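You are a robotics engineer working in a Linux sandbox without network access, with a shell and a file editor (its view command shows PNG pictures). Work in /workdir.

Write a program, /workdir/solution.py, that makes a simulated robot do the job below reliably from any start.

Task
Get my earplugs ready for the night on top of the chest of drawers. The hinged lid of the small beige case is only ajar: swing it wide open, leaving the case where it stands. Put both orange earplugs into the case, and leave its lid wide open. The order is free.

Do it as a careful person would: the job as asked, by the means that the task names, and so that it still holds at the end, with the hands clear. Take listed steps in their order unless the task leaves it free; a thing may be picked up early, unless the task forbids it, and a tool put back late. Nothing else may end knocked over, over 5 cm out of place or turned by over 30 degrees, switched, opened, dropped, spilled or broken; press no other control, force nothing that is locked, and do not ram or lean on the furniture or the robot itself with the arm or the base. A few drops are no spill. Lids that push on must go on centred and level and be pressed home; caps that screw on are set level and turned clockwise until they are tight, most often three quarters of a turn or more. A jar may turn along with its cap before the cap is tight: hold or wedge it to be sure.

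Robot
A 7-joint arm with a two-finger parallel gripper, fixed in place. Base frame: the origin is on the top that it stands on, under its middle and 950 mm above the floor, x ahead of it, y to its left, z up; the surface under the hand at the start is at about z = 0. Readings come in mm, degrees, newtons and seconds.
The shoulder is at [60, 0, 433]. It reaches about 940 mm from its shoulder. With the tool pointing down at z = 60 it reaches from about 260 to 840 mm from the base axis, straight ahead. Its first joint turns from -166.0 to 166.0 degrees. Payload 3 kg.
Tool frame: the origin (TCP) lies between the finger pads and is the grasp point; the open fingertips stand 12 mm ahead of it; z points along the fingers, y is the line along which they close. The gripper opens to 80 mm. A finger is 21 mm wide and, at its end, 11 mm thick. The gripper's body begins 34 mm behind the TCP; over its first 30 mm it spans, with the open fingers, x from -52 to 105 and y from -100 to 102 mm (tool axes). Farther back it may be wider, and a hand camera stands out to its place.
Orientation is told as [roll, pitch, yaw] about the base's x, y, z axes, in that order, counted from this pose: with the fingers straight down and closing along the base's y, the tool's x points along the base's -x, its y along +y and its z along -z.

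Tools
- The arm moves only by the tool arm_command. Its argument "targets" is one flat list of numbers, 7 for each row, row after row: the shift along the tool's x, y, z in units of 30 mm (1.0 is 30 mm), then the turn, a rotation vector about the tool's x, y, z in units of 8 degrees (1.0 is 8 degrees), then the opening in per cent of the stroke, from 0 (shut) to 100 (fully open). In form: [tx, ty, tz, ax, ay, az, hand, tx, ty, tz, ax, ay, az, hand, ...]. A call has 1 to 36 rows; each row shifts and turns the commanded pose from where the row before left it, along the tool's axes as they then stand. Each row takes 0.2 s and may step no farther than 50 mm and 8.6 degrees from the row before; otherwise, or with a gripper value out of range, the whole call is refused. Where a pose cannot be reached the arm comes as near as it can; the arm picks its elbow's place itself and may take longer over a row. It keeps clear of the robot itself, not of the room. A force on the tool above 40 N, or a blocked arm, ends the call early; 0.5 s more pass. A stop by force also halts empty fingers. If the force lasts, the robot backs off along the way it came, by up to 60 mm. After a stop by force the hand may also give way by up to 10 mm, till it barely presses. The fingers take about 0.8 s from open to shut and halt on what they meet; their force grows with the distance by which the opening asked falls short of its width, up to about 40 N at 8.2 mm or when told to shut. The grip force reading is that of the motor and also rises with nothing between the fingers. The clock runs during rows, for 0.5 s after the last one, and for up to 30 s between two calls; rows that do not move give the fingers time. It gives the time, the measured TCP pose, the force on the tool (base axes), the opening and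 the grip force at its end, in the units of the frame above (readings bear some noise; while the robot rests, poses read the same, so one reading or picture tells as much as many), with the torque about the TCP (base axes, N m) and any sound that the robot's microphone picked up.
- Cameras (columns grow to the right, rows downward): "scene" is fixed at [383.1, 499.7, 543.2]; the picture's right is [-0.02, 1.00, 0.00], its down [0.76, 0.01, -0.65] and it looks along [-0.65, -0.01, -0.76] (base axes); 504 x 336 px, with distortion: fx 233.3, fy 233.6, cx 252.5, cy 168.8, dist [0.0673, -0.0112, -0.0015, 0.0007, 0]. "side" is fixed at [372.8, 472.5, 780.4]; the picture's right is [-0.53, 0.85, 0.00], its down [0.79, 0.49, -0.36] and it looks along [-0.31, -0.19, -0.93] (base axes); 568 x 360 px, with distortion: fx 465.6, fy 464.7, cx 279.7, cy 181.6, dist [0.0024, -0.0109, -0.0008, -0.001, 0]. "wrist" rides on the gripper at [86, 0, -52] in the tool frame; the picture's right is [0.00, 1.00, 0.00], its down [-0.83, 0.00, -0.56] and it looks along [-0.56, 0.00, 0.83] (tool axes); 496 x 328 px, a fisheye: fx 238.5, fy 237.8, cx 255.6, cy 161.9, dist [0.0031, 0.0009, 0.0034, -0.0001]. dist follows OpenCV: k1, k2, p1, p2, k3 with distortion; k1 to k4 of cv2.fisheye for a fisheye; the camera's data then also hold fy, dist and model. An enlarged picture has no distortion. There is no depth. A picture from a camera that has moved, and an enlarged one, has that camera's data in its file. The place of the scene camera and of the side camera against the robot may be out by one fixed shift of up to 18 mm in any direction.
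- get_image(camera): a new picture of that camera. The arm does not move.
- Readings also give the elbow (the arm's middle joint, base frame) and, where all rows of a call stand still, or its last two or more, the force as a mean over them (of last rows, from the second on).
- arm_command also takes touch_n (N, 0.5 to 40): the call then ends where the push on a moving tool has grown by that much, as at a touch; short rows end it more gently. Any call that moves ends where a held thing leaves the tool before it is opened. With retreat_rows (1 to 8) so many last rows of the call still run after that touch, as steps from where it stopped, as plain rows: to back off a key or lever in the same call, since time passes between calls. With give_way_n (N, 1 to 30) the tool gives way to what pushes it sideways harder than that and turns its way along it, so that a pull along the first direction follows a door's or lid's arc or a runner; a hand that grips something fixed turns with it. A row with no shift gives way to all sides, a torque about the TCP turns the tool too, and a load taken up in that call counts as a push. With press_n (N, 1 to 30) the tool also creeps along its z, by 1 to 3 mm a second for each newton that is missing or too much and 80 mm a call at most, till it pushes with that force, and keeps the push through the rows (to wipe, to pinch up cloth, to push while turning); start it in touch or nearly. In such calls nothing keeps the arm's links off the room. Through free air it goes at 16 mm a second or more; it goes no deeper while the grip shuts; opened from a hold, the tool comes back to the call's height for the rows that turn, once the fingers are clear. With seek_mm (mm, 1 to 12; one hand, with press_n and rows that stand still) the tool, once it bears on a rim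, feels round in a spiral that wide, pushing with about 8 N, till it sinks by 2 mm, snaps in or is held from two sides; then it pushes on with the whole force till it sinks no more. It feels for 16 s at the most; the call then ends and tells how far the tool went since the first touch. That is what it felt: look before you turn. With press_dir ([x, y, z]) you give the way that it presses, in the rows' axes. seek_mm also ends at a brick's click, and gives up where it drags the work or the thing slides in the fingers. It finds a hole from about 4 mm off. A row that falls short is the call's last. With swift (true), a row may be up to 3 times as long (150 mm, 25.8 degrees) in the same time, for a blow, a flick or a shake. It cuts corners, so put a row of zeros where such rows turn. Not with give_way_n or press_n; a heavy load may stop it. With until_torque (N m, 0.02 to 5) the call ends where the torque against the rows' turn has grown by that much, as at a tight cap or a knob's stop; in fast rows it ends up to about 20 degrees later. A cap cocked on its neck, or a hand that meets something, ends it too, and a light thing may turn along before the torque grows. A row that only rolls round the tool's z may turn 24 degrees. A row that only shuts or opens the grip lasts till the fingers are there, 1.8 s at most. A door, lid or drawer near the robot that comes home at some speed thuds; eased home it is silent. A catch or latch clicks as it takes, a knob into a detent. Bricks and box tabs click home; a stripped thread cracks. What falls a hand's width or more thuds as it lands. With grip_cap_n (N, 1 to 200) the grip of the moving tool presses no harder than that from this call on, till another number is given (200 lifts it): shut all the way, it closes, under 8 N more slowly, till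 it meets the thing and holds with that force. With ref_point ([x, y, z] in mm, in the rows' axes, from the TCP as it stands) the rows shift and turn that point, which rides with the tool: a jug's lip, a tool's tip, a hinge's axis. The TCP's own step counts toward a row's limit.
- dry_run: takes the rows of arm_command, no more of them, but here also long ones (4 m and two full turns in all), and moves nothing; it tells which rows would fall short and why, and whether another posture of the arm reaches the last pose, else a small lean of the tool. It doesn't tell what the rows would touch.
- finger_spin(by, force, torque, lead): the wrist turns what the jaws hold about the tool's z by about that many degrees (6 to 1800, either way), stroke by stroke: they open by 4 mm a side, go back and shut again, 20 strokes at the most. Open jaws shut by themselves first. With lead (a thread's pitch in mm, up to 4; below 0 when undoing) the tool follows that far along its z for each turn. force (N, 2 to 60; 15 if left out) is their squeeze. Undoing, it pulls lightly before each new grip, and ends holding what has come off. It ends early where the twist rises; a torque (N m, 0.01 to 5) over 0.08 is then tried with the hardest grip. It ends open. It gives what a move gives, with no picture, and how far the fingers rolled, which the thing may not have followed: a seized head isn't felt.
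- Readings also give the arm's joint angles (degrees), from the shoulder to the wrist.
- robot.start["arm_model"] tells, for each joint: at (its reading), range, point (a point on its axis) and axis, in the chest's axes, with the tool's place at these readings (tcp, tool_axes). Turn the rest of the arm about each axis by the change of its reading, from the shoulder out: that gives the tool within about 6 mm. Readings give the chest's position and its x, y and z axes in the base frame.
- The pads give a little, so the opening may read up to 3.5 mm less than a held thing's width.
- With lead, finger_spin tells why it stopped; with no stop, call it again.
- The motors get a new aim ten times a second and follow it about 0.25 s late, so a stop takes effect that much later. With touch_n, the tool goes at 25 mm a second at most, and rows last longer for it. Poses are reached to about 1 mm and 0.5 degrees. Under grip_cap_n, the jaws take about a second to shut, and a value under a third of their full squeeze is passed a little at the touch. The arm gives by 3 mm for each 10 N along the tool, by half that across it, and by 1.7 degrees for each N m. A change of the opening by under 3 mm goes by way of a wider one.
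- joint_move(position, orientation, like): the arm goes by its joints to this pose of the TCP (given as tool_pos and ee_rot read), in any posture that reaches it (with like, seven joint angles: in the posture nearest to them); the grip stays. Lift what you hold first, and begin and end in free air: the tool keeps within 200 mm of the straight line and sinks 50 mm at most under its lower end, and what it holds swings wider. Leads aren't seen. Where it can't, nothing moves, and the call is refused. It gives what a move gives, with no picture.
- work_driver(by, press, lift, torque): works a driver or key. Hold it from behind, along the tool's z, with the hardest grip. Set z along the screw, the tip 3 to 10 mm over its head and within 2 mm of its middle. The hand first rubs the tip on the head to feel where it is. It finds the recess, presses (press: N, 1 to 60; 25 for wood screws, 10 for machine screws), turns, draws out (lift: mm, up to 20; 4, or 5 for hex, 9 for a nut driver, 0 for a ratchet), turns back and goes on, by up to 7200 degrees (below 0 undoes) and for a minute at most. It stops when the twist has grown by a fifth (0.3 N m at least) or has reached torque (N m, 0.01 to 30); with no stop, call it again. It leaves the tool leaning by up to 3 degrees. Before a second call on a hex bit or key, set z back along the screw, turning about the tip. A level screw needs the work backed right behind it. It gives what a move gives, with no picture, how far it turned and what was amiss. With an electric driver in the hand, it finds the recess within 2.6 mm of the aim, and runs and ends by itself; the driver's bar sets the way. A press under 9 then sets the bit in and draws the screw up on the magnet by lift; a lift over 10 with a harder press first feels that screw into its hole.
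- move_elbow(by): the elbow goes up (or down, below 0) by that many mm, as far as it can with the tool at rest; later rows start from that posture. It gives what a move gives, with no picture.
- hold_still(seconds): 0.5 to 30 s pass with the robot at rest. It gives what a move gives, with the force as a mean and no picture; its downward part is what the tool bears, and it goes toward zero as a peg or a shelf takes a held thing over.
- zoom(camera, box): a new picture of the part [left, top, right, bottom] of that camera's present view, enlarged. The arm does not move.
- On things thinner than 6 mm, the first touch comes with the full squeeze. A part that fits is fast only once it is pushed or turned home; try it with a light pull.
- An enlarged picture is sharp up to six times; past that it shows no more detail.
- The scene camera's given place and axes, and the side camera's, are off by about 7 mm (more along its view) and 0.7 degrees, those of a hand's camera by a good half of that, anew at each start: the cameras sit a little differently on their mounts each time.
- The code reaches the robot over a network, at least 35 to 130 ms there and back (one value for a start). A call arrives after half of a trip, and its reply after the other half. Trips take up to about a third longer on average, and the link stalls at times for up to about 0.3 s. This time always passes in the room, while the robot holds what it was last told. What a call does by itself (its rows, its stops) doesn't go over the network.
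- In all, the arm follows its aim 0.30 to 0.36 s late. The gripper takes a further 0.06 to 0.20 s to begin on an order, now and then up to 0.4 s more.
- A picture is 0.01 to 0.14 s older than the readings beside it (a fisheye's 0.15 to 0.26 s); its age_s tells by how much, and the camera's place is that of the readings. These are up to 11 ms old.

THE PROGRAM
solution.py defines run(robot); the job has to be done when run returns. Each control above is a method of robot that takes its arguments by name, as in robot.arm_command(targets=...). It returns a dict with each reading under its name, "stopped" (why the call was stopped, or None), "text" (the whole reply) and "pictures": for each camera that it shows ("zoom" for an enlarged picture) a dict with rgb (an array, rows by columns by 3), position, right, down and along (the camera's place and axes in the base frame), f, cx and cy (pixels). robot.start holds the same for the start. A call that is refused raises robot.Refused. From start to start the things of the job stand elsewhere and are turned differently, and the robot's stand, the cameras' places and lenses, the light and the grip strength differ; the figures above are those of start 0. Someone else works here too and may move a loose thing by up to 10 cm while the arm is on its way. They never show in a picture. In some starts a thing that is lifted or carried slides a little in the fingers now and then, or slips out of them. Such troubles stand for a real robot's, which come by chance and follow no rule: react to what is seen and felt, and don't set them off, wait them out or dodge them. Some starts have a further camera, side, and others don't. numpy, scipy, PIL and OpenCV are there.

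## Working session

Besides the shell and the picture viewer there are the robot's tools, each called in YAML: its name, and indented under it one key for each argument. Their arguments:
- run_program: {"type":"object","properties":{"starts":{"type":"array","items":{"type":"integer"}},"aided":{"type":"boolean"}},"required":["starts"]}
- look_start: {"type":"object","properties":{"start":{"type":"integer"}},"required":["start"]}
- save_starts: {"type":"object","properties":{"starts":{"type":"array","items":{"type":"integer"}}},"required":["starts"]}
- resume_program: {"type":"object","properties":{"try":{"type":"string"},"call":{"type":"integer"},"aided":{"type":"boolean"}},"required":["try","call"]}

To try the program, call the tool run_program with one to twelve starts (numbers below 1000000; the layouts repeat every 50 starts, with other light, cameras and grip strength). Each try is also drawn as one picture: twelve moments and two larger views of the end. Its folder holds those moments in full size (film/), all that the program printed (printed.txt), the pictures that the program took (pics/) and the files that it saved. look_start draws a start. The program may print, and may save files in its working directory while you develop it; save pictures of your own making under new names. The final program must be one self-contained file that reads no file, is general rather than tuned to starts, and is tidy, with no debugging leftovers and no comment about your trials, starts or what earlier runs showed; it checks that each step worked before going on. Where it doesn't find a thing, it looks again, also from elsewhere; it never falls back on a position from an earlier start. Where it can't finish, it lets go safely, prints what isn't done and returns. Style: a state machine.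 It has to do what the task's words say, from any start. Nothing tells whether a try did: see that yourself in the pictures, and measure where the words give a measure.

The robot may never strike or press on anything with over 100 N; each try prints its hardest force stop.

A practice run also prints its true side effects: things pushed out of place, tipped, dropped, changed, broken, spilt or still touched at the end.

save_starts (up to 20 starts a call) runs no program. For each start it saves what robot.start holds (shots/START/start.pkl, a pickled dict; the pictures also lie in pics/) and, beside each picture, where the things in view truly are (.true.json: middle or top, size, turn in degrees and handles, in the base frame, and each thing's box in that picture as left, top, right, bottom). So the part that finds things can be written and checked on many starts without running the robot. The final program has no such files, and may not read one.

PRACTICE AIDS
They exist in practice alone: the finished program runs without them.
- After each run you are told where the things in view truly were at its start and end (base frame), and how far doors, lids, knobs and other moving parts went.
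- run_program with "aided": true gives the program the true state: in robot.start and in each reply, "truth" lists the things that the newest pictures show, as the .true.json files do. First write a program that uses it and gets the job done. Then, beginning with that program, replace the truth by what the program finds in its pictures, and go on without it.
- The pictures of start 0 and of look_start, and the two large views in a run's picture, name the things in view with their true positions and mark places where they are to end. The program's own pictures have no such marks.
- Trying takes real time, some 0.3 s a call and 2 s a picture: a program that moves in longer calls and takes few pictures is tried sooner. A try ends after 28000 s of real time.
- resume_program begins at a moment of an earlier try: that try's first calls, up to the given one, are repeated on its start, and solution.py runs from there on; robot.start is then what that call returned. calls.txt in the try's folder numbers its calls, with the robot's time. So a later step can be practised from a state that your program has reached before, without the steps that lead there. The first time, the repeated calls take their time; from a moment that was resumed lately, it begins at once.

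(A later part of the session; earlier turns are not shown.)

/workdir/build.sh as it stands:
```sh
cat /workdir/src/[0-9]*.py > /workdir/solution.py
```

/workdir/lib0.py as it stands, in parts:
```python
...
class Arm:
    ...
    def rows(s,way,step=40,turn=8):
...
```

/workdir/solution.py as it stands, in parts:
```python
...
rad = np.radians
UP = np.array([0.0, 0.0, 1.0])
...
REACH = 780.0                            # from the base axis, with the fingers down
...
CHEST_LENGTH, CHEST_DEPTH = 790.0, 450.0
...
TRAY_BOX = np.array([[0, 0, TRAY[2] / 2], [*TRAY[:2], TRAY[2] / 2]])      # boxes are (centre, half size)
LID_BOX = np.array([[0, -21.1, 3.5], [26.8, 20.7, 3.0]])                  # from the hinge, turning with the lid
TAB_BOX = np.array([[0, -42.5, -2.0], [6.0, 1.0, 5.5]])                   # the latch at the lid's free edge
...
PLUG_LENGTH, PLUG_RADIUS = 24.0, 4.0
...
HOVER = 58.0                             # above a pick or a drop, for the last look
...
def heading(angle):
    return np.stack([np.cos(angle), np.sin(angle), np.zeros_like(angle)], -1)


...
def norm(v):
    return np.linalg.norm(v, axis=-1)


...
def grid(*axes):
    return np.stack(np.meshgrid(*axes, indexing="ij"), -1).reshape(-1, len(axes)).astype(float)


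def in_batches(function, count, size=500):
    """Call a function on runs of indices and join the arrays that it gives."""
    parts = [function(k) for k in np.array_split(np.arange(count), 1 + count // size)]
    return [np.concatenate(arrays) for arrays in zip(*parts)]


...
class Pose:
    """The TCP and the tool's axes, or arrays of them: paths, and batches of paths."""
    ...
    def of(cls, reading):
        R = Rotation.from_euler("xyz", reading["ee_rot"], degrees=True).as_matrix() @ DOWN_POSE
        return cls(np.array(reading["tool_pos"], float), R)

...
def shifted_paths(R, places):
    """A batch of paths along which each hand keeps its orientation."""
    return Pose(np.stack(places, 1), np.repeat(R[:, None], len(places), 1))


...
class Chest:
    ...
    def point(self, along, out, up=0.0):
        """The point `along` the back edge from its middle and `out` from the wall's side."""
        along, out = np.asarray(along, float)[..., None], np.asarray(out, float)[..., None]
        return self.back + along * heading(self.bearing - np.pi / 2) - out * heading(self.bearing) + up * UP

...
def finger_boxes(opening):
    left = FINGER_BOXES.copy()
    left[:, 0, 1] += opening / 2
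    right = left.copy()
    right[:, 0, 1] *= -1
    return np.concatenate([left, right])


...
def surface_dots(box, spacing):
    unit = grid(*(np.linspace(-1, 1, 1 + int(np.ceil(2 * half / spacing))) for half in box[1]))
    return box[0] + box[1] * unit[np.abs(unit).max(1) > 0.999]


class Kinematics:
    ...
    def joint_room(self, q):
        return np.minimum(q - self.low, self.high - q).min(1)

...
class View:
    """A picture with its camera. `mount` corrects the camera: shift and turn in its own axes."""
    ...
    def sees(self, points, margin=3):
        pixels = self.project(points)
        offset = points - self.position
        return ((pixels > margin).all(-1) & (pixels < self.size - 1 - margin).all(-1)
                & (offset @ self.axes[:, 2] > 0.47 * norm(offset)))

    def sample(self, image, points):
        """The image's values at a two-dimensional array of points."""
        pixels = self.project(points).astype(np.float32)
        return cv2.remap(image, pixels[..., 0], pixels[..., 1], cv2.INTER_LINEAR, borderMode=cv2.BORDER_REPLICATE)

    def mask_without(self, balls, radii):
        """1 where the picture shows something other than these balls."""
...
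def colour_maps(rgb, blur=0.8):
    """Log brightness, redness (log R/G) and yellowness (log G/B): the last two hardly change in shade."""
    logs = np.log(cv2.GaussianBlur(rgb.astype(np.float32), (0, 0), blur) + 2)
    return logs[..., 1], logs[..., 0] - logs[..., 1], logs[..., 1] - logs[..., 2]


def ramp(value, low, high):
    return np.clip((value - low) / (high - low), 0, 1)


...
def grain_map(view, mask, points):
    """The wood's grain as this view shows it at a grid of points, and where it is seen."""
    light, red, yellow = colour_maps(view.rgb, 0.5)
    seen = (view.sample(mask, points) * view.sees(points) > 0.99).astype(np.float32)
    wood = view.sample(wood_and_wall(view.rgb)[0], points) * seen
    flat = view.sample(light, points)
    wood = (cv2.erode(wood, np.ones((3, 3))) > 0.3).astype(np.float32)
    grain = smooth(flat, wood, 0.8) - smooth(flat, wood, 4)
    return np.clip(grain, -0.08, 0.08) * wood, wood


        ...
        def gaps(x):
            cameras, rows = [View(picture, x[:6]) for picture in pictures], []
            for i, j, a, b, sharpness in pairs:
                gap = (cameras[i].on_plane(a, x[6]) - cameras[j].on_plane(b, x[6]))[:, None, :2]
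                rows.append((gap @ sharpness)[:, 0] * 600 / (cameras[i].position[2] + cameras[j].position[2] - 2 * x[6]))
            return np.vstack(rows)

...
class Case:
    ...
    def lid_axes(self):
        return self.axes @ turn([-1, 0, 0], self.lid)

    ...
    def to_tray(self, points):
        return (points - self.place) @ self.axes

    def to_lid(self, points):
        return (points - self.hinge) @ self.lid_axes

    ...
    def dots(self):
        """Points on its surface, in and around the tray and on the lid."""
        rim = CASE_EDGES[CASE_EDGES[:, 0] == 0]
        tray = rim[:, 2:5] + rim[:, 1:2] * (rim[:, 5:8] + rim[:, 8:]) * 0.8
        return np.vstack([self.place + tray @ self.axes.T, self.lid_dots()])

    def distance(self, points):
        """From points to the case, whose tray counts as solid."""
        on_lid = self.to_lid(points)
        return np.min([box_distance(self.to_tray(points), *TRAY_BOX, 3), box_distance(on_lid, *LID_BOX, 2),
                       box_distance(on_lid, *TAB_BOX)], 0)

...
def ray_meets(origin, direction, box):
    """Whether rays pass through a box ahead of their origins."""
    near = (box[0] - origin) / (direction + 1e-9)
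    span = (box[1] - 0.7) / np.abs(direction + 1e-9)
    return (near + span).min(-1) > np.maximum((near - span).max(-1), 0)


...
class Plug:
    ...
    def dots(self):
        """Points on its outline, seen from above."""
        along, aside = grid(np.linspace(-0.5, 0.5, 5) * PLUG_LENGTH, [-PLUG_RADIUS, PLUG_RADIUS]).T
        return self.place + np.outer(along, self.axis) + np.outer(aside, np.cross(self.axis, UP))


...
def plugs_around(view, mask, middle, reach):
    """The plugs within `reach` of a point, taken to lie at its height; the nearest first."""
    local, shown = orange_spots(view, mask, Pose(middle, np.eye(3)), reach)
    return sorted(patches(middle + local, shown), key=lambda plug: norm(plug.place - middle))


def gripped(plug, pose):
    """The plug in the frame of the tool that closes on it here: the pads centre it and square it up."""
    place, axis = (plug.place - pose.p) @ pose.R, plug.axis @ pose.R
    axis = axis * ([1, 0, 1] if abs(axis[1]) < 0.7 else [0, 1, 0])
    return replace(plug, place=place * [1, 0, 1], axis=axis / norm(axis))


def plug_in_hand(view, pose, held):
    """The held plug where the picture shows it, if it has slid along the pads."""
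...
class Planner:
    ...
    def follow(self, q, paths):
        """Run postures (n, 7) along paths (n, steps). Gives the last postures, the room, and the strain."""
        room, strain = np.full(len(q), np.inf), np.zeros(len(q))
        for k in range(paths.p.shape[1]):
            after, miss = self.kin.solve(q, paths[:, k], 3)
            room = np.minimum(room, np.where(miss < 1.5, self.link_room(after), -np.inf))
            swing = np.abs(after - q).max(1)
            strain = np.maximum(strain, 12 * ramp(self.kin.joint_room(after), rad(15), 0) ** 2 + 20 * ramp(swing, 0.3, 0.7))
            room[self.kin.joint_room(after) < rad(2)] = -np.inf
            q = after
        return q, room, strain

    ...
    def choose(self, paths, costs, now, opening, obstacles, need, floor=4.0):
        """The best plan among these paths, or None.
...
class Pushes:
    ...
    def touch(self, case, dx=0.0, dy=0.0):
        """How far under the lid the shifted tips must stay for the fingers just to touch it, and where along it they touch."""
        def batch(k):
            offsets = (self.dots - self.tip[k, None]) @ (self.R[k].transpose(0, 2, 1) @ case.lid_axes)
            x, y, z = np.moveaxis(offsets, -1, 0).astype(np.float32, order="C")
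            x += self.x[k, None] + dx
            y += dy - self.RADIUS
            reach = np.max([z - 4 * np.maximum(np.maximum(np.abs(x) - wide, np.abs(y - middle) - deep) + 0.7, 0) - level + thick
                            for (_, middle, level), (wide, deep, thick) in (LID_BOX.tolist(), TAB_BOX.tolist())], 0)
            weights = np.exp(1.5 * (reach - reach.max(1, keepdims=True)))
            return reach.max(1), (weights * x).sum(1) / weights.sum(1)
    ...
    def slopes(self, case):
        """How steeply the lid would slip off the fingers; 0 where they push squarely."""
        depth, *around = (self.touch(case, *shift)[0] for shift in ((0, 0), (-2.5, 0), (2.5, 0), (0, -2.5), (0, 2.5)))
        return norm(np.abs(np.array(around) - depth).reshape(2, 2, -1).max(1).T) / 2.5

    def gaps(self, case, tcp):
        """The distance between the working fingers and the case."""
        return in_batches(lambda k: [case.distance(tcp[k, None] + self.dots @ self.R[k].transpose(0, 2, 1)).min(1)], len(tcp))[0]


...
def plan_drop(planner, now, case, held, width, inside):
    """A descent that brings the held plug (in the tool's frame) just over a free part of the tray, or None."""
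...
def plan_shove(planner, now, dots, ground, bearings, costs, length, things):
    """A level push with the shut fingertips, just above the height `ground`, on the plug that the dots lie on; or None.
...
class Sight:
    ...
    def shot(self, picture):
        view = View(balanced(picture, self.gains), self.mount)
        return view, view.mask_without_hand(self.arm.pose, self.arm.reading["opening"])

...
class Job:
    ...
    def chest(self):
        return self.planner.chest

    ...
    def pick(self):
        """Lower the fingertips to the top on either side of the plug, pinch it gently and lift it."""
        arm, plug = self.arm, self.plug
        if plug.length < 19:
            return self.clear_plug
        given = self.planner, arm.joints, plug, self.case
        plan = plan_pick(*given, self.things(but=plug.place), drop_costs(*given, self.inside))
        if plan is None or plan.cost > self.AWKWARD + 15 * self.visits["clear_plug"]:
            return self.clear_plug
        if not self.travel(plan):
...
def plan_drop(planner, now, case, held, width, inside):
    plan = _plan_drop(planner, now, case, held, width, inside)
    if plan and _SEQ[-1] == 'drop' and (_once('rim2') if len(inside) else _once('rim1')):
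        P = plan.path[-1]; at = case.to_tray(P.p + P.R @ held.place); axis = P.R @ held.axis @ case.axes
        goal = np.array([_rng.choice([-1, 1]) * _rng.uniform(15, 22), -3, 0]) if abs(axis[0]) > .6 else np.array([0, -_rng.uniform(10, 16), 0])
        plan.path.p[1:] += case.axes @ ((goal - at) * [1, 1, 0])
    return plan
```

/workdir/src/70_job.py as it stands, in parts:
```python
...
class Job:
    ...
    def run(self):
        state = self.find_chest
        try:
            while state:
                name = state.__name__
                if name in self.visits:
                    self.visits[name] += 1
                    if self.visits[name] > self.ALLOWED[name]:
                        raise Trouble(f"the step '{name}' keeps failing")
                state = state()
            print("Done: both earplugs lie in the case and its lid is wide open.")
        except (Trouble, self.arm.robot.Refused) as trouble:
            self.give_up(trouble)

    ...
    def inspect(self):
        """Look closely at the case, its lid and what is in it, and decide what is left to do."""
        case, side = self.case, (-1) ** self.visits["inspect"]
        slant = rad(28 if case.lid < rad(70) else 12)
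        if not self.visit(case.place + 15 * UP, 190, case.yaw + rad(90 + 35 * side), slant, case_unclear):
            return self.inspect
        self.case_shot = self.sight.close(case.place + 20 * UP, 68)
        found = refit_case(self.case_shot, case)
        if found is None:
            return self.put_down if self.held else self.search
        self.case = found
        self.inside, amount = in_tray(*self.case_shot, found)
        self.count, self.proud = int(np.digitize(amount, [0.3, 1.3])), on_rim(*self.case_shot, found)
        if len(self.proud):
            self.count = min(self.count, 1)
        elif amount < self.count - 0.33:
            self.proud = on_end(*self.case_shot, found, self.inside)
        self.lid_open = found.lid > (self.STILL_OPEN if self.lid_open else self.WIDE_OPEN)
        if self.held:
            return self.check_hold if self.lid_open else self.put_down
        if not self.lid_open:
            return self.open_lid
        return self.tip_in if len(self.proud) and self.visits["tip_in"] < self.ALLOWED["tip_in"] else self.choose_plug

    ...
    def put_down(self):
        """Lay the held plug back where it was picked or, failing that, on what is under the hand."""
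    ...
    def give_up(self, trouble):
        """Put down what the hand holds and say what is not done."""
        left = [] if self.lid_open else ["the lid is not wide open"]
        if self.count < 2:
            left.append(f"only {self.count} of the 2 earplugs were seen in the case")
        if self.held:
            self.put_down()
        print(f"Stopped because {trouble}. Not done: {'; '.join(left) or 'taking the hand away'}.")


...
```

```bash
cd /workdir; for d in runs/04[0-4]*; do n=$(grep -c "passed its limit" $d/log.txt); [ $n -gt 0 ] && { echo $d; grep -B6 "passed its limit" $d/log.txt | grep -E "plan_pick|STOP" | cut -c1-250; }; done; echo; grep -h "plan_pick" runs/04[2-4]*/log.txt | awk '{print $0}' | cut -c1-130 | head -70
```

```text
runs/044_start202
    plan_pick cost 11 op 26 lean 0 at [ 253.8 -255.1  161.2] q [-53. -11.  -0. 171.  -0.  20.  -7.] (0.5s)
    STOP 107 arm_command stopped in row 7: the force on the tool passed its limit at 40 N (the readings are from after the stop); the commanded pose is now the measured one [255.4, -255.2, 162.8] [0.0, -0.4, -0.5]

    plan_pick cost 14 op 26 lean 14 at [355.2 -51.7 163.4] q [ -9. -10.  -1. 165.  -4.  39.  -6.] (0.3s)
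    plan_pick cost 1 op 26 lean 0 at [ 418.7 -100.8  161.2] q [ -16.   -3.   -0.  161.    0.   22. -195.] (0.2s)
    plan_pick cost 14 op 26 lean 14 at [357.   -0.6 163.4] q [ -0. -10.   0. 165.   0.  39.  -0.] (0.3s)
    plan_pick cost 7 op 26 lean 0 at [ 389.8 -100.4  161.2] q [-17.  -7.  -0. 166.   0.  21. -15.] (0.3s)
    plan_pick cost 14 op 26 lean 14 at [357.3  -1.3 163.4] q [ -0. -10.   0. 165.   0.  39.   0.] (0.3s)
    plan_pick cost 28 op 36 lean 0 at [151.4 519.6  12.5] q [ 71.  39.   7. 126. -16.  16. -43.] (0.3s)
    plan_pick cost 1 op 26 lean 0 at [275.4 416.1  12.5] q [  63.   34.   -0.  138.   -0.    8. -162.] (0.3s)
    plan_pick cost 1 op 26 lean 0 at [287.6 427.5  12.5] q [  62.   36.   -0.  135.   -0.   10. -164.] (0.3s)
    plan_pick cost 1 op 26 lean 0 at [288.1 426.6  12.5] q [  62.   35.   -0.  135.   -0.   10. -165.] (0.6s)
    plan_pick cost 7 op 26 lean 0 at [164.6 446.6  12.5] q [  77.   34.   -0.  140.   -0.    7. -148.] (0.3s)
    plan_pick cost 8 op 26 lean 0 at [345.  229.   11.8] q [  38.   30.   -3.  155.  -16.   -5. -128.] (0.3s)
    plan_pick cost 1 op 26 lean 0 at [379.8 200.7  11.8] q [  32.   30.    0.  153.   -0.   -3. -148.] (0.2s)
    plan_pick cost 4 op 26 lean 0 at [440.2 100.7  11.8] q [ 15.  31.   0. 151.  -0.  -1.  15.] (0.3s)
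    plan_pick cost 1 op 26 lean 0 at [399.2 201.8  11.8] q [  31.   31.    0.  150.   -0.   -1. -150.] (0.3s)
    plan_pick cost 1 op 26 lean 0 at [439.3 101.6  11.8] q [  15.   31.    0.  151.   -0.   -1. -165.] (0.3s)
    plan_pick cost 11 op 26 lean 0 at [381.1 -10.2 161.4] q [ -2. -10.  -0. 170.   0.  20.  -1.] (0.3s)
    plan_pick cost 14 op 26 lean 14 at [356.9  -0.7 163.6] q [ -0. -10.   0. 165.   0.  39.   0.] (0.3s)
    plan_pick cost 1 op 26 lean 0 at [ 418.3 -100.7  161.4] q [ -16.   -3.   -0.  161.    0.   22. -195.] (0.3s)
    plan_pick cost 25 op 26 lean 28 at [282.1  -0.3 164.9] q [ -1. -14.   0. 169.   1.  53.   1.] (1.0s)
    plan_pick cost 1 op 26 lean 0 at [ 418.1 -102.   161.4] q [ -16.   -3.   -0.  161.    0.   22. -194.] (0.3s)
    plan_pick cost 3 op 26 lean 0 at [346.5 408.9  12.5] q [ 55.  37.   0. 132.  -0.  11.  10.] (0.4s)
    plan_pick cost 5 op 26 lean 0 at [198.2 481.4  12.5] q [ 74.  37.   0. 132.  -0.  12.  29.] (0.3s)
    plan_pick cost 16 op 26 lean 0 at [222.6 507.3  12.5] q [ 72.  39.   0. 126.  -0.  15.  33.] (0.2s)
    plan_pick cost 5 op 26 lean 0 at [220.7 506.2  12.5] q [ 72.  39.   0. 126.  -0.  15.  34.] (0.3s)
    plan_pick cost 9 op 26 lean 14 at [312.1 454.   14.7] q [  70.   39.   -8.  135.   -6.   -7. -156.] (0.2s)
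    plan_pick cost 1 op 26 lean 0 at [228.4 401.4  12.1] q [  67.   33.    0.  144.   -0.    4. -158.] (0.4s)
    plan_pick cost 1 op 26 lean 0 at [163.  445.7  12.1] q [  77.   34.    0.  140.   -0.    6. -147.] (0.3s)
    plan_pick cost 4 op 26 lean 0 at [234.3 413.4  12.1] q [ 67.  33.  -0. 141.   0.   5. -23.] (0.3s)
    plan_pick cost 1 op 26 lean 0 at [153.4 404.8  12.1] q [  77.   32.   -0.  147.   -0.    1. -170.] (0.3s)
    plan_pick cost 4 op 26 lean 0 at [230.4 412.6  12.1] q [ 68.  33.  -0. 142.   0.   5. -22.] (0.3s)
    plan_pick cost 10 op 26 lean 0 at [381.1 -57.  162. ] q [-10. -10.  -0. 170.  -0.  20. -10.] (0.2s)
    plan_pick cost 1 op 26 lean 0 at [ 418.8 -100.4  162. ] q [ -16.   -3.   -0.  161.   -0.   22. -195.] (0.3s)
    plan_pick cost 7 op 26 lean 0 at [ 395.  -100.7  162. ] q [-17.  -6.  -0. 165.  -0.  21. -17.] (0.3s)
    plan_pick cost 7 op 26 lean 0 at [ 393.5 -101.2  162. ] q [-17.  -6.  -0. 166.  -0.  21. -17.] (0.3s)
    plan_pick cost 14 op 26 lean 14 at [357.6  -0.4 164.2] q [ -0. -10.   0. 165.   0.  39.   0.] (0.3s)
    plan_pick cost 18 op 36 lean 0 at [306.  487.3  11.2] q [ 63.  40.  -0. 123.   0.  17. -72.] (0.9s)
    plan_pick cost 9 op 26 lean 14 at [313.4 452.7  13.4] q [  70.   40.   -8.  135.   -6.   -7. -155.] (0.2s)
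    plan_pick cost 1 op 26 lean 0 at [199.4 480.3  11.2] q [  74.   37.    0.  132.   -0.   11. -151.] (0.3s)
    plan_pick cost 1 op 26 lean 0 at [201.4 478.6  11.2] q [  74.   37.    0.  132.   -0.   11. -150.] (0.4s)
    plan_pick cost 53 op 36 lean 28 at [359.8 493.5  14.8] q [ 65.  47.  -1. 106. -37.  45. -38.] (1.9s)
    plan_pick cost 1 op 26 lean 0 at [310.8 452.7  10.9] q [  61.   38.    0.  128.   -0.   13. -164.] (0.4s)
    plan_pick cost 19 op 26 lean 14 at [199.1 482.3  13.1] q [  59.   39.   12.  123.   -4.   31. -152.] (0.2s)
    plan_pick cost 7 op 26 lean 0 at [275.9 417.7  10.4] q [  63.   35.    0.  137.   -0.    8. -162.] (0.3s)
    plan_pick cost 1 op 26 lean 0 at [162.7 446.   10.4] q [  77.   34.    0.  140.   -0.    6. -147.] (0.4s)
    plan_pick cost 3 op 26 lean 0 at [ 225.5 -368.1  161.3] q [ -66.    1.   -0.  156.   -0.   23. -200.] (0.4s)
    plan_pick cost 12 op 26 lean 0 at [ 254.1 -254.8  161.3] q [-53. -11.  -0. 171.  -0.  20.  -7.] (0.3s)
    plan_pick cost 14 op 26 lean 14 at [358.4  -0.5 163.3] q [ -0. -10.  -0. 165.  -0.  39.  -0.] (0.3s)
    plan_pick cost 5 op 26 lean 0 at [ 419.9 -100.4  161.1] q [-16.  -3.  -0. 161.   0.  22. -16.] (0.2s)
    plan_pick cost 39 op 36 lean 14 at [359.5  -0.1 163.9] q [ -5. -14.   4. 172.  35.  26.  57.] (1.0s)
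    plan_pick cost 5 op 26 lean 0 at [ 419.5 -101.4  161.7] q [-16.  -3.  -0. 161.  -0.  22. -15.] (0.2s)
    plan_pick cost 1 op 26 lean 0 at [197.7 481.1  11.4] q [  74.   37.    0.  132.   -0.   11. -150.] (0.4s)
    plan_pick cost 9 op 26 lean 14 at [311.7 453.6  13.6] q [  70.   40.   -8.  135.   -6.   -7. -155.] (0.2s)
    plan_pick cost 14 op 26 lean 14 at [359.2  -0.5 163. ] q [ -0.  -9.   0. 165.   0.  39.   0.] (0.4s)
    plan_pick cost 1 op 26 lean 0 at [ 420.1 -100.3  160.9] q [ -16.   -3.   -0.  161.    0.   22. -195.] (0.5s)
    plan_pick cost 1 op 26 lean 0 at [197.9 480.1  11.1] q [  74.   37.    0.  132.   -0.   11. -151.] (0.4s)
    plan_pick cost 1 op 26 lean 0 at [311.1 451.4  11.1] q [  61.   38.    0.  129.   -0.   13. -164.] (0.3s)
    plan_pick cost 5 op 26 lean 0 at [275.  417.6  12. ] q [ 63.  35.   0. 138.  -0.   8.  18.] (0.6s)
    plan_pick cost 1 op 26 lean 0 at [162.  446.3  12. ] q [  77.   34.    0.  140.   -0.    6. -148.] (0.4s)
    plan_pick cost 3 op 26 lean 0 at [ 225.6 -368.   161.2] q [ -66.    1.   -0.  156.   -0.   23. -200.] (0.5s)
    plan_pick cost 11 op 26 lean 0 at [ 253.8 -255.1  161.2] q [-53. -11.  -0. 171.  -0.  20.  -7.] (0.5s)
    plan_pick cost 5 op 26 lean 0 at [ 420.  -100.8  160.9] q [-16.  -3.  -0. 161.   0.  22. -15.] (0.4s)
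    plan_pick cost 14 op 26 lean 14 at [358.8  -0.9 163.1] q [ -0. -10.   0. 165.   0.  39.   0.] (0.4s)
    plan_pick cost 36 op 26 lean 42 at [359.7  -1.5 165.5] q [ -0.   7.   0. 145.   0.  70.   0.] (1.2s)
    plan_pick cost 5 op 26 lean 0 at [ 419.4 -101.5  161.6] q [-16.  -3.  -0. 161.  -0.  22. -15.] (0.3s)
    plan_pick cost 1 op 26 lean 0 at [197.8 480.9  11.5] q [  74.   37.    0.  132.   -0.   11. -150.] (0.5s)
    plan_pick cost 9 op 26 lean 14 at [311.7 453.6  13.7] q [  70.   40.   -7.  135.    2.   -7. -161.] (0.2s)
    plan_pick cost 14 op 26 lean 14 at [359.   -1.  163.9] q [ -0. -10.   0. 165.   0.  39.   0.] (0.5s)
    plan_pick cost 1 op 26 lean 0 at [ 420.2 -100.6  161.7] q [ -16.   -3.   -0.  161.    0.   22. -195.] (0.4s)grep: runs/040_start235/log.txt: No such file or directory
bash: [: -gt: unary operator expected
grep: runs/041_start235/log.txt: No such file or directory
bash: [: -gt: unary operator expected
```

```bash
cd /workdir; cat dev.py | head -150; cat inject.py | head -80; cat devbuild.sh
```

```text
# ================= dev logging
import pickle, time as _t, traceback
np.set_printoptions(precision=1, suppress=True, linewidth=200)
_L = []; _S = []; _TR = {}
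def _log(*a):
    _L.append(' '.join(str(x) for x in a))
def _wrapf(name, fmt):
    f = globals()[name]
    def g(*a, **k):
        t = _t.process_time(); r = f(*a, **k)
        _log('   ', name, fmt(r, a), '(%.1fs)' % (_t.process_time() - t)); return r
    globals()[name] = g
def _true_case():
    c, l = _TR.get('beige earplug case'), _TR.get('earplug case lid')
    if c and l: return Case(np.array([*c[0]['centre'][:2], c[0]['foot_top_z'][0]]), rad(c[0]['yaw']), rad(l[0]['now']))
def _cs(c):
    if c is None: return None
    T = _true_case()
    s = f'{c.place} yaw {np.degrees(c.yaw):.1f} lid {np.degrees(c.lid):.1f}'
    return s + (f' ERR {T.to_tray(c.place)} {np.degrees(wrap(c.yaw-T.yaw)):.1f} {np.degrees(c.lid-T.lid):.1f}' if T else '')
def _ps(p): return p and f'[{p.place} yaw {np.degrees(np.arctan2(p.axis[1],p.axis[0])):.0f} len {p.length:.1f}]'
def _pl(p, a=None):
    if p is None: return None
    return f'cost {p.cost:.0f} op {p.opening:.0f} lean {np.degrees(np.arccos(np.clip(-p.path.R[0][2,2],-1,1))):.0f} at {p.path.p[-1]} q {np.degrees(p.posture).round()}'
_wrapf('fit_case', lambda r, a: f'{len(a[0])}v {_cs(r[0])} sup {r[1]:.2f}')
_wrapf('calibrate', lambda r, a: f'{r[0][:3]} {np.degrees(r[0][3:])} z {r[1]:.1f} n {r[2]}')
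_wrapf('refine_chest', lambda r, a: f'{r[0].back} {np.degrees(r[0].bearing):.1f} con {r[1]:.2f}')
_wrapf('fit_chest', lambda r, a: f'{r.back} {np.degrees(r.bearing):.1f}')
_wrapf('white_balance', lambda r, a: np.log(r) * 100)
_wrapf('plug_spots', lambda r, a: np.array(r).round().tolist())
_wrapf('plugs_around', lambda r, a: ' '.join(_ps(p) for p in r) + ' T ' + str([(t['centre'], t['yaw']) for t in _TR.get('orange earplug', [])]))
def _held_true(pose): return [((np.array(t['centre']) - pose.p) @ pose.R).round(1).tolist() for t in _TR.get('orange earplug', []) if norm(np.array(t['centre']) - pose.p) < 30]
_wrapf('plug_in_hand', lambda r, a: f'{_ps(r)} T {_held_true(a[1])}')
_AREA = []; _JOB = []
_wrapf('in_tray', lambda r, a: (_AREA.append(round(float(r[1]),2)) or '') + f'amount {r[1]:.2f} T ' + str([(a[2].to_tray(np.array(t['centre'])).round().tolist(), t['tilt']) for t in _TR.get('orange earplug', [])]))
for _n in ('plan_pick', 'plan_view', 'plan_clearing', 'plan_tipping'): _wrapf(_n, _pl)
_wrapf('plan_lid', lambda r, a: f'{_pl(r)} ' + (f'pinch {r.pinch} to {np.degrees(r.lid):.0f}' if r else ''))
_wrapf('drop_costs', lambda r, a: r)
_wrapf('plan_drop', lambda r, a: f'{_pl(r)} spot {r and a[2].to_tray(r.path.p[-1] + r.path.R[-1] @ a[3].place)} axis {r and r.path.R[-1] @ a[3].axis @ a[2].axes}')
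class _Robot:
    def __init__(s, r): s.r = r; s.start = r.start; s.Refused = r.Refused; s.n = 0; s.truth(r.start)
    def truth(s, o):
        if o.get('pictures') and o.get('truth'):
            new = {}
            for t in o['truth']:
                if t not in new.get(t['name'], []): new.setdefault(t['name'], []).append(t)
            _TR.update(new)
    def __getattr__(s, name):
        def f(**k):
            s.n += 1
            try: o = getattr(s.r, name)(**k)
            except s.Refused as e:
                _log('    REFUSED', s.n, name, str(e)[:200]); raise
            s.truth(o)
            if o.get('stopped'): _log('    STOP', s.n, name, o['stopped'], o.get('tool_pos'), o.get('force'))
            if name in ('zoom', 'get_image'): _log('    pic', s.n); _S.append([s.n, None])
            if 'sound' in o and o['sound']: _log('    SOUND', o['sound'])
            return o
        return f
def _wrapm(cls, name, fmt):
    f = getattr(cls, name)
    def g(self, *a, **k):
        r = f(self, *a, **k); fmt(self, r, a); return r
    g.__name__ = name; setattr(cls, name, g)
def _shot(self, r, a): (_S or [[]])[-1][1:] = [r[0].picture, {k: v for k, v in self.arm.reading.items() if k != 'pictures'}, self.mount.copy(), dict(_TR)]
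_wrapm(Sight, 'shot', _shot)
_wrapm(Job, 'travel', lambda s, r, a: r or _log('    TRAVEL FAILED', np.degrees(s.arm.joints).round()))
_wrapm(Arm, 'grip', lambda s, r, a: _log('    grip', a[0], '->', r, s.reading['finger_force'], s.pose.p, s.reading['force']))
_SEQ = []
for _n in [n for n in ('find_chest survey search inspect open_lid choose_plug pick check_hold drop withdraw put_down clear_plug tip_in').split() if hasattr(Job, n)]:
    def _mk(f, n):
        def g(self):
            _log(n, 'call', self.arm.robot.n, 't', self.arm.reading['time_s']); _SEQ.append(n); return f(self)
        g.__name__ = n; return g
    setattr(Job, _n, _mk(getattr(Job, _n), _n))
def run(robot):
    job = Job(_Robot(robot))
    _JOB.append(job)
    try: job.run()
    except Exception: print(traceback.format_exc()[-900:])
    print(' '.join({'find_chest': 'F', 'survey': 'V', 'search': 'S', 'inspect': 'i', 'open_lid': 'L', 'choose_plug': 'c', 'pick': 'P', 'check_hold': 'h', 'drop': 'D', 'withdraw': 'W'}.get(n, n) for n in _SEQ))
    print('areas', [a for a in _AREA if a], 'stops', sum('STOP' in l and 'as was asked' not in l for l in _L), 'travelfail', sum('TRAVEL' in l for l in _L))
    open('log.txt', 'w').write('\n'.join(_L) + '\n')
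    pickle.dump({'shots': _S, 'chest': job.chest and (job.chest.back, job.chest.bearing)}, open('shots.pkl', 'wb'))

_rng = None; _F = set()
def _once(key):
    if key in _F: _F.remove(key); _log('    INJECT', key); _SEQ.append('<' + key + '>'); return True
def _off(lo, hi): return _rng.uniform(lo, hi) * heading(np.array(_rng.uniform(0, 6.28)))
def _pre(name, act):
    f = getattr(Job, name)
    def g(self): act(self); return f(self)
    g.__name__ = name; setattr(Job, name, g)
def _mv(s): s.case = Case(s.case.place + _off(15, 80), s.case.yaw + _rng.normal() * .2, s.case.lid)
_pre('open_lid', lambda s: _once('case1') and _mv(s))
_pre('pick', lambda s: _once('plug') and setattr(s, 'plug', replace(s.plug, place=s.plug.place + _off(15, 90))))
def _slip(s): s.arm.grip(25, wait=3); s.arm.grip(0, wait=5)
def _d(s):
    if _once('slip'): _slip(s)
    elif _once('case2'): _mv(s)
_pre('drop', _d)
_run = run
def run(robot):
    global _rng
    _rng = np.random.default_rng(int(abs(robot.start['tool_pos'][0]) * 10)); _F.update(FAULTS); _run(robot)
_plan_drop = plan_drop
def plan_drop(planner, now, case, held, width, inside):
    plan = _plan_drop(planner, now, case, held, width, inside)
    if plan and _SEQ[-1] == 'drop' and (_once('rim2') if len(inside) else _once('rim1')):
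        P = plan.path[-1]; at = case.to_tray(P.p + P.R @ held.place); axis = P.R @ held.axis @ case.axes
        goal = np.array([_rng.choice([-1, 1]) * _rng.uniform(15, 22), -3, 0]) if abs(axis[0]) > .6 else np.array([0, -_rng.uniform(10, 16), 0])
        plan.path.p[1:] += case.axes @ ((goal - at) * [1, 1, 0])
    return plan
sh /workdir/build.sh; cat /workdir/dev.py >> /workdir/solution.py
```

```bash
cd /workdir; sh build.sh; python3 -c "import pyflakes" 2>&1; python3 -c "import black" 2>&1; awk 'length>120{print FILENAME":"FNR": "length}' src/*.py | wc -l; awk 'length>120{print FILENAME":"FNR": "$0}' src/*.py
cat > t_unused.py <<'E'
import ast,re,collections
s=open('solution.py').read(); t=ast.parse(s)
names=collections.Counter(re.findall(r'[A-Za-z_]\w*', re.sub(r'""".*?"""','',re.sub(r'#.*','',s),flags=re.S)))
for n in ast.walk(t):
    if isinstance(n,(ast.FunctionDef,ast.ClassDef)) and names[n.name]<2 and not n.name.startswith('__'): print('unused def',n.name)
    if isinstance(n,ast.Name) and isinstance(n.ctx,ast.Store) and names[n.id]<2: print('unused var',n.id,n.lineno)
    if isinstance(n,ast.Attribute) and isinstance(n.ctx,ast.Store) and names[n.attr]<2: print('unused attr',n.attr,n.lineno)
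    if isinstance(n,ast.FunctionDef):
        loads={m.id for m in ast.walk(n) if isinstance(m,ast.Name) and isinstance(m.ctx,ast.Load)}
        for m in ast.walk(n):
            if isinstance(m,ast.Name) and isinstance(m.ctx,ast.Store) and m.id not in loads and m.id!='_': print('unused local',n.name,m.id)
        for a in n.args.args:
            if a.arg not in loads and a.arg not in('self','cls'): print('unused arg',n.name,a.arg)
    if isinstance(n,(ast.Import,ast.ImportFrom)):
        for a in n.names:
            if names[a.asname or a.name]<2: print('unused import',a.name)
E
python3 t_unused.py
```

```text
Traceback (most recent call last):
  File "<string>", line 1, in <module>
    import pyflakes
ModuleNotFoundError: No module named 'pyflakes'
Traceback (most recent call last):
  File "<string>", line 1, in <module>
    import black
ModuleNotFoundError: No module named 'black'
33
src/10_kin.py:81:             miss = np.hstack([(poses.p - tcp) / 1000, Rotation.from_matrix(poses.R @ tool.transpose(0, 2, 1)).as_rotvec()])
src/22_calib.py:64:                 rows.append((gap @ sharpness)[:, 0] * 600 / (cameras[i].position[2] + cameras[j].position[2] - 2 * x[6]))
src/22_calib.py:93:     """Fit the long edges of the top, whose height is known, to the pictures. Gives the chest and the edge's contrast."""
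src/24_case.py:46:         return ray_meets(on_lid, self.to_lid(eye) - on_lid, LID_BOX) | outside & ray_meets(in_tray, self.to_tray(eye) - in_tray, TRAY_BOX)
src/28_search.py:30:     pales = [(1 - wood) * ramp(red, -0.185, -0.15) * ramp(light, -0.9, -0.6) for wood, (light, red, _) in zip(woods, tints)]
src/40_plan.py:90:             strain = np.maximum(strain, 12 * ramp(self.kin.joint_room(after), rad(15), 0) ** 2 + 20 * ramp(swing, 0.3, 0.7))
src/40_plan.py:173:         spots = [self.chest.point(along, out, up + self.doubt) for along, out, up in product(ends, (180, 260, 340), (170, 280))]
src/42_views.py:19:     turns, slants, scales, raised = grid(rad(np.arange(-180, 180, 15)), rad([5, 15, 25, 35, 45]), [1, 1.25, 1.5], rad([0, 10, 20])).T
src/42_views.py:22:     eyes = target - (distance * scales)[:, None] * (np.sin(slants)[:, None] * heading(bearings) - np.cos(slants)[:, None] * UP)
src/44_lid.py:11:     """Ways to pinch the lid by its two sides: the tool's axes, the pads' middle in the lid's frame, costs, the width."""
src/44_lid.py:45:     plan = planner.choose(paths, costs, now, width + 14, [(wide, things), (wide, tray), (finger_boxes(width), tray)], need=5)
src/44_lid.py:51:     """A batch of ways to hold a fingertip under the lid: the hand's axes, the tip on the tool, its place along the lid."""
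src/44_lid.py:61:         toward, lean, roll = grid(rad(np.arange(-120, 121, 10)), rad([15, 30, 38, 45, 52]), rad(np.arange(0, 360, 15))).T
src/44_lid.py:69:         return cls(R[kind], tips[kind], x, np.vstack([surface_dots(box, 3 if box[0, 2] > -5 else 8) for box in fingers]))
src/44_lid.py:75:         """How far under the lid the shifted tips must stay for the fingers just to touch it, and where along it they touch."""
src/44_lid.py:81:             reach = np.max([z - 4 * np.maximum(np.maximum(np.abs(x) - wide, np.abs(y - middle) - deep) + 0.7, 0) - level + thick
src/44_lid.py:99:         return in_batches(lambda k: [case.distance(tcp[k, None] + self.dots @ self.R[k].transpose(0, 2, 1)).min(1)], len(tcp))[0]
src/44_lid.py:103:     """A short stroke in which the `working` fingers slip under the lid and push it within this much of its middle; or None."""
src/44_lid.py:129:     costs = 20 * (slopes ** 2).mean(0) + 10 * slopes.max(0) ** 2 + 12 * ramp(gap, 3.8, 2) + (risk * np.abs(offsets.T)).max(1)
src/44_lid.py:133:     outside, free, away = entry + 24 * outward, places[-1] - 9 * stages[-1].lid_axes[:, 2], 35 * UP - 15 * pushes.R[:, :, 2]
src/46_carry.py:24:     """What the drop costs after a grasp by the sides (leaning back, upright, forward) and by the ends, over the least."""
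src/46_carry.py:28:         plan = plan_drop(planner, now, case, gripped(plug, poses[k]), PLUG_LENGTH if k == 3 else 2 * PLUG_RADIUS, inside)
src/46_carry.py:41:     for opening, by_ends, skews, extra in ((26, 0, (-30, -15, 0, 15, 30), 0), (16, 0, (0,), 15), (36, 1, (-12, 0, 12), 15)):
src/46_carry.py:91:     way, kind, roll, aside = grid(np.arange(len(bearings)), np.arange(len(leans)), rad([0, 90, 180, 270]), np.linspace(-9, 9, 5)).T
src/46_carry.py:106:     paths = shifted_paths(R, [start + HOVER * UP, start + 20 * UP, start, (start + end) / 2, end, end + 20 * UP, end + HOVER * UP])
src/46_carry.py:118:     costs[(gaps.min(0) < np.minimum(gaps[0] - 1.5, 14)) | (out > CHEST_DEPTH - 60) | (norm(track[-1, :, :2]) > REACH)] = np.inf
src/46_carry.py:119:     return plan_shove(planner, now, plug.dots(), planner.chest.height, bearings, costs, length, np.vstack([things, case.dots()]))
src/60_sight.py:13:         return [self.shot(pictures.pop("wrist"))] + [(view, view.mask_without(*robot)) for view in map(View, pictures.values())]
src/60_sight.py:26:         camera, first, now = View(self.robot.start["pictures"]["wrist"], self.mount), Pose.of(self.robot.start), self.arm.pose
src/60_sight.py:38:         seen = [(view, mask) for view, mask in zip(views, masks) if view.sees(spot) and view.sample(mask, spot[None, None]) > 0.9]
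src/70_job.py:7:     ALLOWED = {"find_chest": 9, "survey": 5, "search": 12, "inspect": 60, "open_lid": 16, "choose_plug": 40, "pick": 24, "clear_plug": 10,
src/70_job.py:125:         self.held = plug_in_hand(shot[0], self.arm.pose, self.held) if self.held and self.arm.reading["opening"] > 1.5 else None
src/70_job.py:238:         loose = [plug for plug in plugs_around(*shot, spot, 50) if plug.length > 7 and self.case.distance(plug.place) > 0]
unused local grain_map red
unused local grain_map yellow
```

```bash
cd /workdir; cp -r src src_bak6; cat > t_edit.py <<'E'
import glob
edits = [
("""            miss = np.hstack([(poses.p - tcp) / 1000, Rotation.from_matrix(poses.R @ tool.transpose(0, 2, 1)).as_rotvec()])
""", """            twist = Rotation.from_matrix(poses.R @ tool.transpose(0, 2, 1)).as_rotvec()
            miss = np.hstack([(poses.p - tcp) / 1000, twist])
"""),
("""    light, red, yellow = colour_maps(view.rgb, 0.5)
    seen =""", """    light = colour_maps(view.rgb, 0.5)[0]
    seen ="""),
("""                rows.append((gap @ sharpness)[:, 0] * 600 / (cameras[i].position[2] + cameras[j].position[2] - 2 * x[6]))
""", """                above = (cameras[i].position[2] + cameras[j].position[2]) / 2 - x[6]
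                rows.append((gap @ sharpness)[:, 0] * 300 / above)
"""),
('''"""Fit the long edges of the top, whose height is known, to the pictures. Gives the chest and the edge's contrast."""''',
 '''"""Fit the long edges of the top, whose height is known, to the pictures. Gives the chest and their contrast."""'''),
("""        return ray_meets(on_lid, self.to_lid(eye) - on_lid, LID_BOX) | outside & ray_meets(in_tray, self.to_tray(eye) - in_tray, TRAY_BOX)
""", """        return (ray_meets(on_lid, self.to_lid(eye) - on_lid, LID_BOX)
                | outside & ray_meets(in_tray, self.to_tray(eye) - in_tray, TRAY_BOX))
"""),
("""    pales = [(1 - wood) * ramp(red, -0.185, -0.15) * ramp(light, -0.9, -0.6) for wood, (light, red, _) in zip(woods, tints)]
""", """    pales = [(1 - wood) * ramp(red, -0.185, -0.15) * ramp(light, -0.9, -0.6)
             for wood, (light, red, _) in zip(woods, tints)]
"""),
("""            swing = np.abs(after - q).max(1)
            strain = np.maximum(strain, 12 * ramp(self.kin.joint_room(after), rad(15), 0) ** 2 + 20 * ramp(swing, 0.3, 0.7))
            room[self.kin.joint_room(after) < rad(2)] = -np.inf
""", """            swing, to_limit = np.abs(after - q).max(1), self.kin.joint_room(after)
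            strain = np.maximum(strain, 12 * ramp(to_limit, rad(15), 0) ** 2 + 20 * ramp(swing, 0.3, 0.7))
            room[to_limit < rad(2)] = -np.inf
"""),
("""        spots = [self.chest.point(along, out, up + self.doubt) for along, out, up in product(ends, (180, 260, 340), (170, 280))]
""", """        spots = [self.chest.point(along, out, up + self.doubt)
                 for along, out, up in product(ends, (180, 260, 340), (170, 280))]
"""),
("""    turns, slants, scales, raised = grid(rad(np.arange(-180, 180, 15)), rad([5, 15, 25, 35, 45]), [1, 1.25, 1.5], rad([0, 10, 20])).T
""", """    turns, slants, scales, raised = grid(rad(np.arange(-180, 180, 15)), rad([5, 15, 25, 35, 45]),
                                         [1, 1.25, 1.5], rad([0, 10, 20])).T
"""),
("""    eyes = target - (distance * scales)[:, None] * (np.sin(slants)[:, None] * heading(bearings) - np.cos(slants)[:, None] * UP)
""", """    sights = np.sin(slants)[:, None] * heading(bearings) - np.cos(slants)[:, None] * UP
    eyes = target - (distance * scales)[:, None] * sights
"""),
('''"""Ways to pinch the lid by its two sides: the tool's axes, the pads' middle in the lid's frame, costs, the width."""''',
 '''"""Ways to pinch the lid by its two sides: the tool's axes, the pads' middle in the lid's frame, costs, width."""'''),
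("""    plan = planner.choose(paths, costs, now, width + 14, [(wide, things), (wide, tray), (finger_boxes(width), tray)], need=5)
""", """    obstacles = [(wide, things), (wide, tray), (finger_boxes(width), tray)]
    plan = planner.choose(paths, costs, now, width + 14, obstacles, need=5)
"""),
('''"""A batch of ways to hold a fingertip under the lid: the hand's axes, the tip on the tool, its place along the lid."""''',
 '''"""Ways to hold a fingertip under the lid: the hand's axes, the tip on the tool, its place along the lid."""'''),
("""        toward, lean, roll = grid(rad(np.arange(-120, 121, 10)), rad([15, 30, 38, 45, 52]), rad(np.arange(0, 360, 15))).T
""", """        toward, lean, roll = rad(grid(np.arange(-120, 121, 10), [15, 30, 38, 45, 52], np.arange(0, 360, 15))).T
"""),
("""        return cls(R[kind], tips[kind], x, np.vstack([surface_dots(box, 3 if box[0, 2] > -5 else 8) for box in fingers]))
""", """        dots = np.vstack([surface_dots(box, 3 if box[0, 2] > -5 else 8) for box in fingers])
        return cls(R[kind], tips[kind], x, dots)
"""),
('''"""How far under the lid the shifted tips must stay for the fingers just to touch it, and where along it they touch."""''',
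 '''"""How far under the lid the shifted tips are when the fingers just touch it, and where along it they touch."""'''),
("""            reach = np.max([z - 4 * np.maximum(np.maximum(np.abs(x) - wide, np.abs(y - middle) - deep) + 0.7, 0) - level + thick
                            for (_, middle, level), (wide, deep, thick) in (LID_BOX.tolist(), TAB_BOX.tolist())], 0)
""", """            reach = -np.inf
            for (_, middle, level), (wide, deep, thick) in (LID_BOX.tolist(), TAB_BOX.tolist()):
                beside = np.maximum(np.abs(x) - wide, np.abs(y - middle) - deep) + 0.7
                reach = np.maximum(reach, z - 4 * np.maximum(beside, 0) - level + thick)
"""),
("""        return in_batches(lambda k: [case.distance(tcp[k, None] + self.dots @ self.R[k].transpose(0, 2, 1)).min(1)], len(tcp))[0]
""", """        def batch(k):
            return [case.distance(tcp[k, None] + self.dots @ self.R[k].transpose(0, 2, 1)).min(1)]
        return in_batches(batch, len(tcp))[0]
"""),
('''"""A short stroke in which the `working` fingers slip under the lid and push it within this much of its middle; or None."""''',
 '''"""A short stroke in which the `working` fingers slip under the lid and push it near its middle; or None."""'''),
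("""    costs = 20 * (slopes ** 2).mean(0) + 10 * slopes.max(0) ** 2 + 12 * ramp(gap, 3.8, 2) + (risk * np.abs(offsets.T)).max(1)
""", """    costs = (20 * (slopes ** 2).mean(0) + 10 * slopes.max(0) ** 2 + 12 * ramp(gap, 3.8, 2)
             + (risk * np.abs(offsets.T)).max(1))
"""),
("""    outside, free, away = entry + 24 * outward, places[-1] - 9 * stages[-1].lid_axes[:, 2], 35 * UP - 15 * pushes.R[:, :, 2]
""", """    outside, free = entry + 24 * outward, places[-1] - 9 * stages[-1].lid_axes[:, 2]
    away = 35 * UP - 15 * pushes.R[:, :, 2]
"""),
('''"""What the drop costs after a grasp by the sides (leaning back, upright, forward) and by the ends, over the least."""''',
 '''"""The extra cost of the drop after a grasp by the sides (leaning back, upright, forward) and by the ends."""'''),
("""        plan = plan_drop(planner, now, case, gripped(plug, poses[k]), PLUG_LENGTH if k == 3 else 2 * PLUG_RADIUS, inside)
""", """        width = PLUG_LENGTH if k == 3 else 2 * PLUG_RADIUS
        plan = plan_drop(planner, now, case, gripped(plug, poses[k]), width, inside)
"""),
("""    for opening, by_ends, skews, extra in ((26, 0, (-30, -15, 0, 15, 30), 0), (16, 0, (0,), 15), (36, 1, (-12, 0, 12), 15)):
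""", """    kinds = (26, False, (-30, -15, 0, 15, 30), 0), (16, False, (0,), 15), (36, True, (-12, 0, 12), 15)
    for opening, by_ends, skews, extra in kinds:
"""),
("""    way, kind, roll, aside = grid(np.arange(len(bearings)), np.arange(len(leans)), rad([0, 90, 180, 270]), np.linspace(-9, 9, 5)).T
""", """    way, kind, roll, aside = grid(np.arange(len(bearings)), np.arange(len(leans)), rad([0, 90, 180, 270]),
                                  np.linspace(-9, 9, 5)).T
"""),
("""    paths = shifted_paths(R, [start + HOVER * UP, start + 20 * UP, start, (start + end) / 2, end, end + 20 * UP, end + HOVER * UP])
""", """    paths = shifted_paths(R, [start + HOVER * UP, start + 20 * UP, start, (start + end) / 2,
                              end, end + 20 * UP, end + HOVER * UP])
"""),
("""    costs[(gaps.min(0) < np.minimum(gaps[0] - 1.5, 14)) | (out > CHEST_DEPTH - 60) | (norm(track[-1, :, :2]) > REACH)] = np.inf
    return plan_shove(planner, now, plug.dots(), planner.chest.height, bearings, costs, length, np.vstack([things, case.dots()]))
""", """    into_case = gaps.min(0) < np.minimum(gaps[0] - 1.5, 14)
    costs[into_case | (out > CHEST_DEPTH - 60) | (norm(track[-1, :, :2]) > REACH)] = np.inf
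    things = np.vstack([things, case.dots()])
    return plan_shove(planner, now, plug.dots(), planner.chest.height, bearings, costs, length, things)
"""),
("""        return [self.shot(pictures.pop("wrist"))] + [(view, view.mask_without(*robot)) for view in map(View, pictures.values())]
""", """        wrist = self.shot(pictures.pop("wrist"))
        return [wrist] + [(view, view.mask_without(*robot)) for view in map(View, pictures.values())]
"""),
("""        camera, first, now = View(self.robot.start["pictures"]["wrist"], self.mount), Pose.of(self.robot.start), self.arm.pose
""", """        camera = View(self.robot.start["pictures"]["wrist"], self.mount)
        first, now = Pose.of(self.robot.start), self.arm.pose
"""),
("""        seen = [(view, mask) for view, mask in zip(views, masks) if view.sees(spot) and view.sample(mask, spot[None, None]) > 0.9]
""", """        seen = [(view, mask) for view, mask in zip(views, masks)
                if view.sees(spot) and view.sample(mask, spot[None, None]) > 0.9]
"""),
("""    ALLOWED = {"find_chest": 9, "survey": 5, "search": 12, "inspect": 60, "open_lid": 16, "choose_plug": 40, "pick": 24, "clear_plug": 10,
               "drop": 24, "tip_in": 5, "withdraw": 2}
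""", """    ALLOWED = {"find_chest": 9, "survey": 5, "search": 12, "inspect": 60, "open_lid": 16, "choose_plug": 40,
               "pick": 24, "clear_plug": 10, "drop": 24, "tip_in": 5, "withdraw": 2}      # visits to each state
"""),
("""        self.held = plug_in_hand(shot[0], self.arm.pose, self.held) if self.held and self.arm.reading["opening"] > 1.5 else None
""", """        holding = self.held and self.arm.reading["opening"] > 1.5
        self.held = plug_in_hand(shot[0], self.arm.pose, self.held) if holding else None
"""),
("""        loose = [plug for plug in plugs_around(*shot, spot, 50) if plug.length > 7 and self.case.distance(plug.place) > 0]
""", """        loose = [plug for plug in plugs_around(*shot, spot, 50)
                 if plug.length > 7 and self.case.distance(plug.place) > 0]
"""),
("pinch it gently and lift it", "pinch it and lift it"),
]
files = {f: open(f).read() for f in glob.glob('src/*.py')}
for a, b in edits:
    hits = [f for f in files if a in files[f]]
    assert len(hits) == 1 and files[hits[0]].count(a) == 1, (a, hits)
    files[hits[0]] = files[hits[0]].replace(a, b)
for f, s in files.items(): open(f, 'w').write(s)
E
python3 t_edit.py; sh build.sh; awk 'length>120{print FILENAME":"FNR": "$0}' src/*.py; python3 t_unused.py; python3 -c "import solution"; tail -c 200 solution.py | cat -A | tail -4; wc solution.py; grep -n -i -E "start [0-9]|trial|earlier|debug|TODO|layout" solution.py
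```

```text
$
$
def run(robot):$
    Job(robot).run()$
 1840 11830 93736 solution.py
513:        for trial in (replace(chest, bearing=chest.bearing + angle) for angle in rad(turns)):
516:                wood, seen = blend(views, masks, woods, trial.point(along[None], edge + out[:, None]))
519:            fits.append((score.max(), replace(trial, back=trial.point(0, out[4 + score.argmax()]))))
```

```bash
cd /workdir; python3 - <<'E'
import re
f='src/22_calib.py'; s=open(f).read(); s=re.sub(r'\btrial\b','turned',s); open(f,'w').write(s)
f='src/70_job.py'; s=open(f).read()
a="""        except (Trouble, self.arm.robot.Refused) as trouble:
"""
b="""        except Exception as trouble:        # whatever stops the job, the hand must end empty
"""
assert a in s; s=s.replace(a,b)
a="""        if self.held:
            self.put_down()
        print(f"Stopped because {trouble}. Not done: {'; '.join(left) or 'taking the hand away'}.")
"""
b="""        print(f"Stopped: {trouble}. Not done: {'; '.join(left) or 'taking the hand away'}.")
        if self.held:
            self.put_down()
"""
assert a in s; s=s.replace(a,b)
s=s.replace('"""Put down what the hand holds and say what is not done."""','"""Say what is not done, and put down what the hand holds."""')
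open(f,'w').write(s)
E
sh build.sh; awk 'length>120{print FILENAME":"FNR": "$0}' src/*.py; python3 -c "import solution"; md5sum solution.py; cp solution.py sol_clean_v1.py.txt
```

```text
f248a54fcf6be72b14ddfd4848d99a36  solution.py
```

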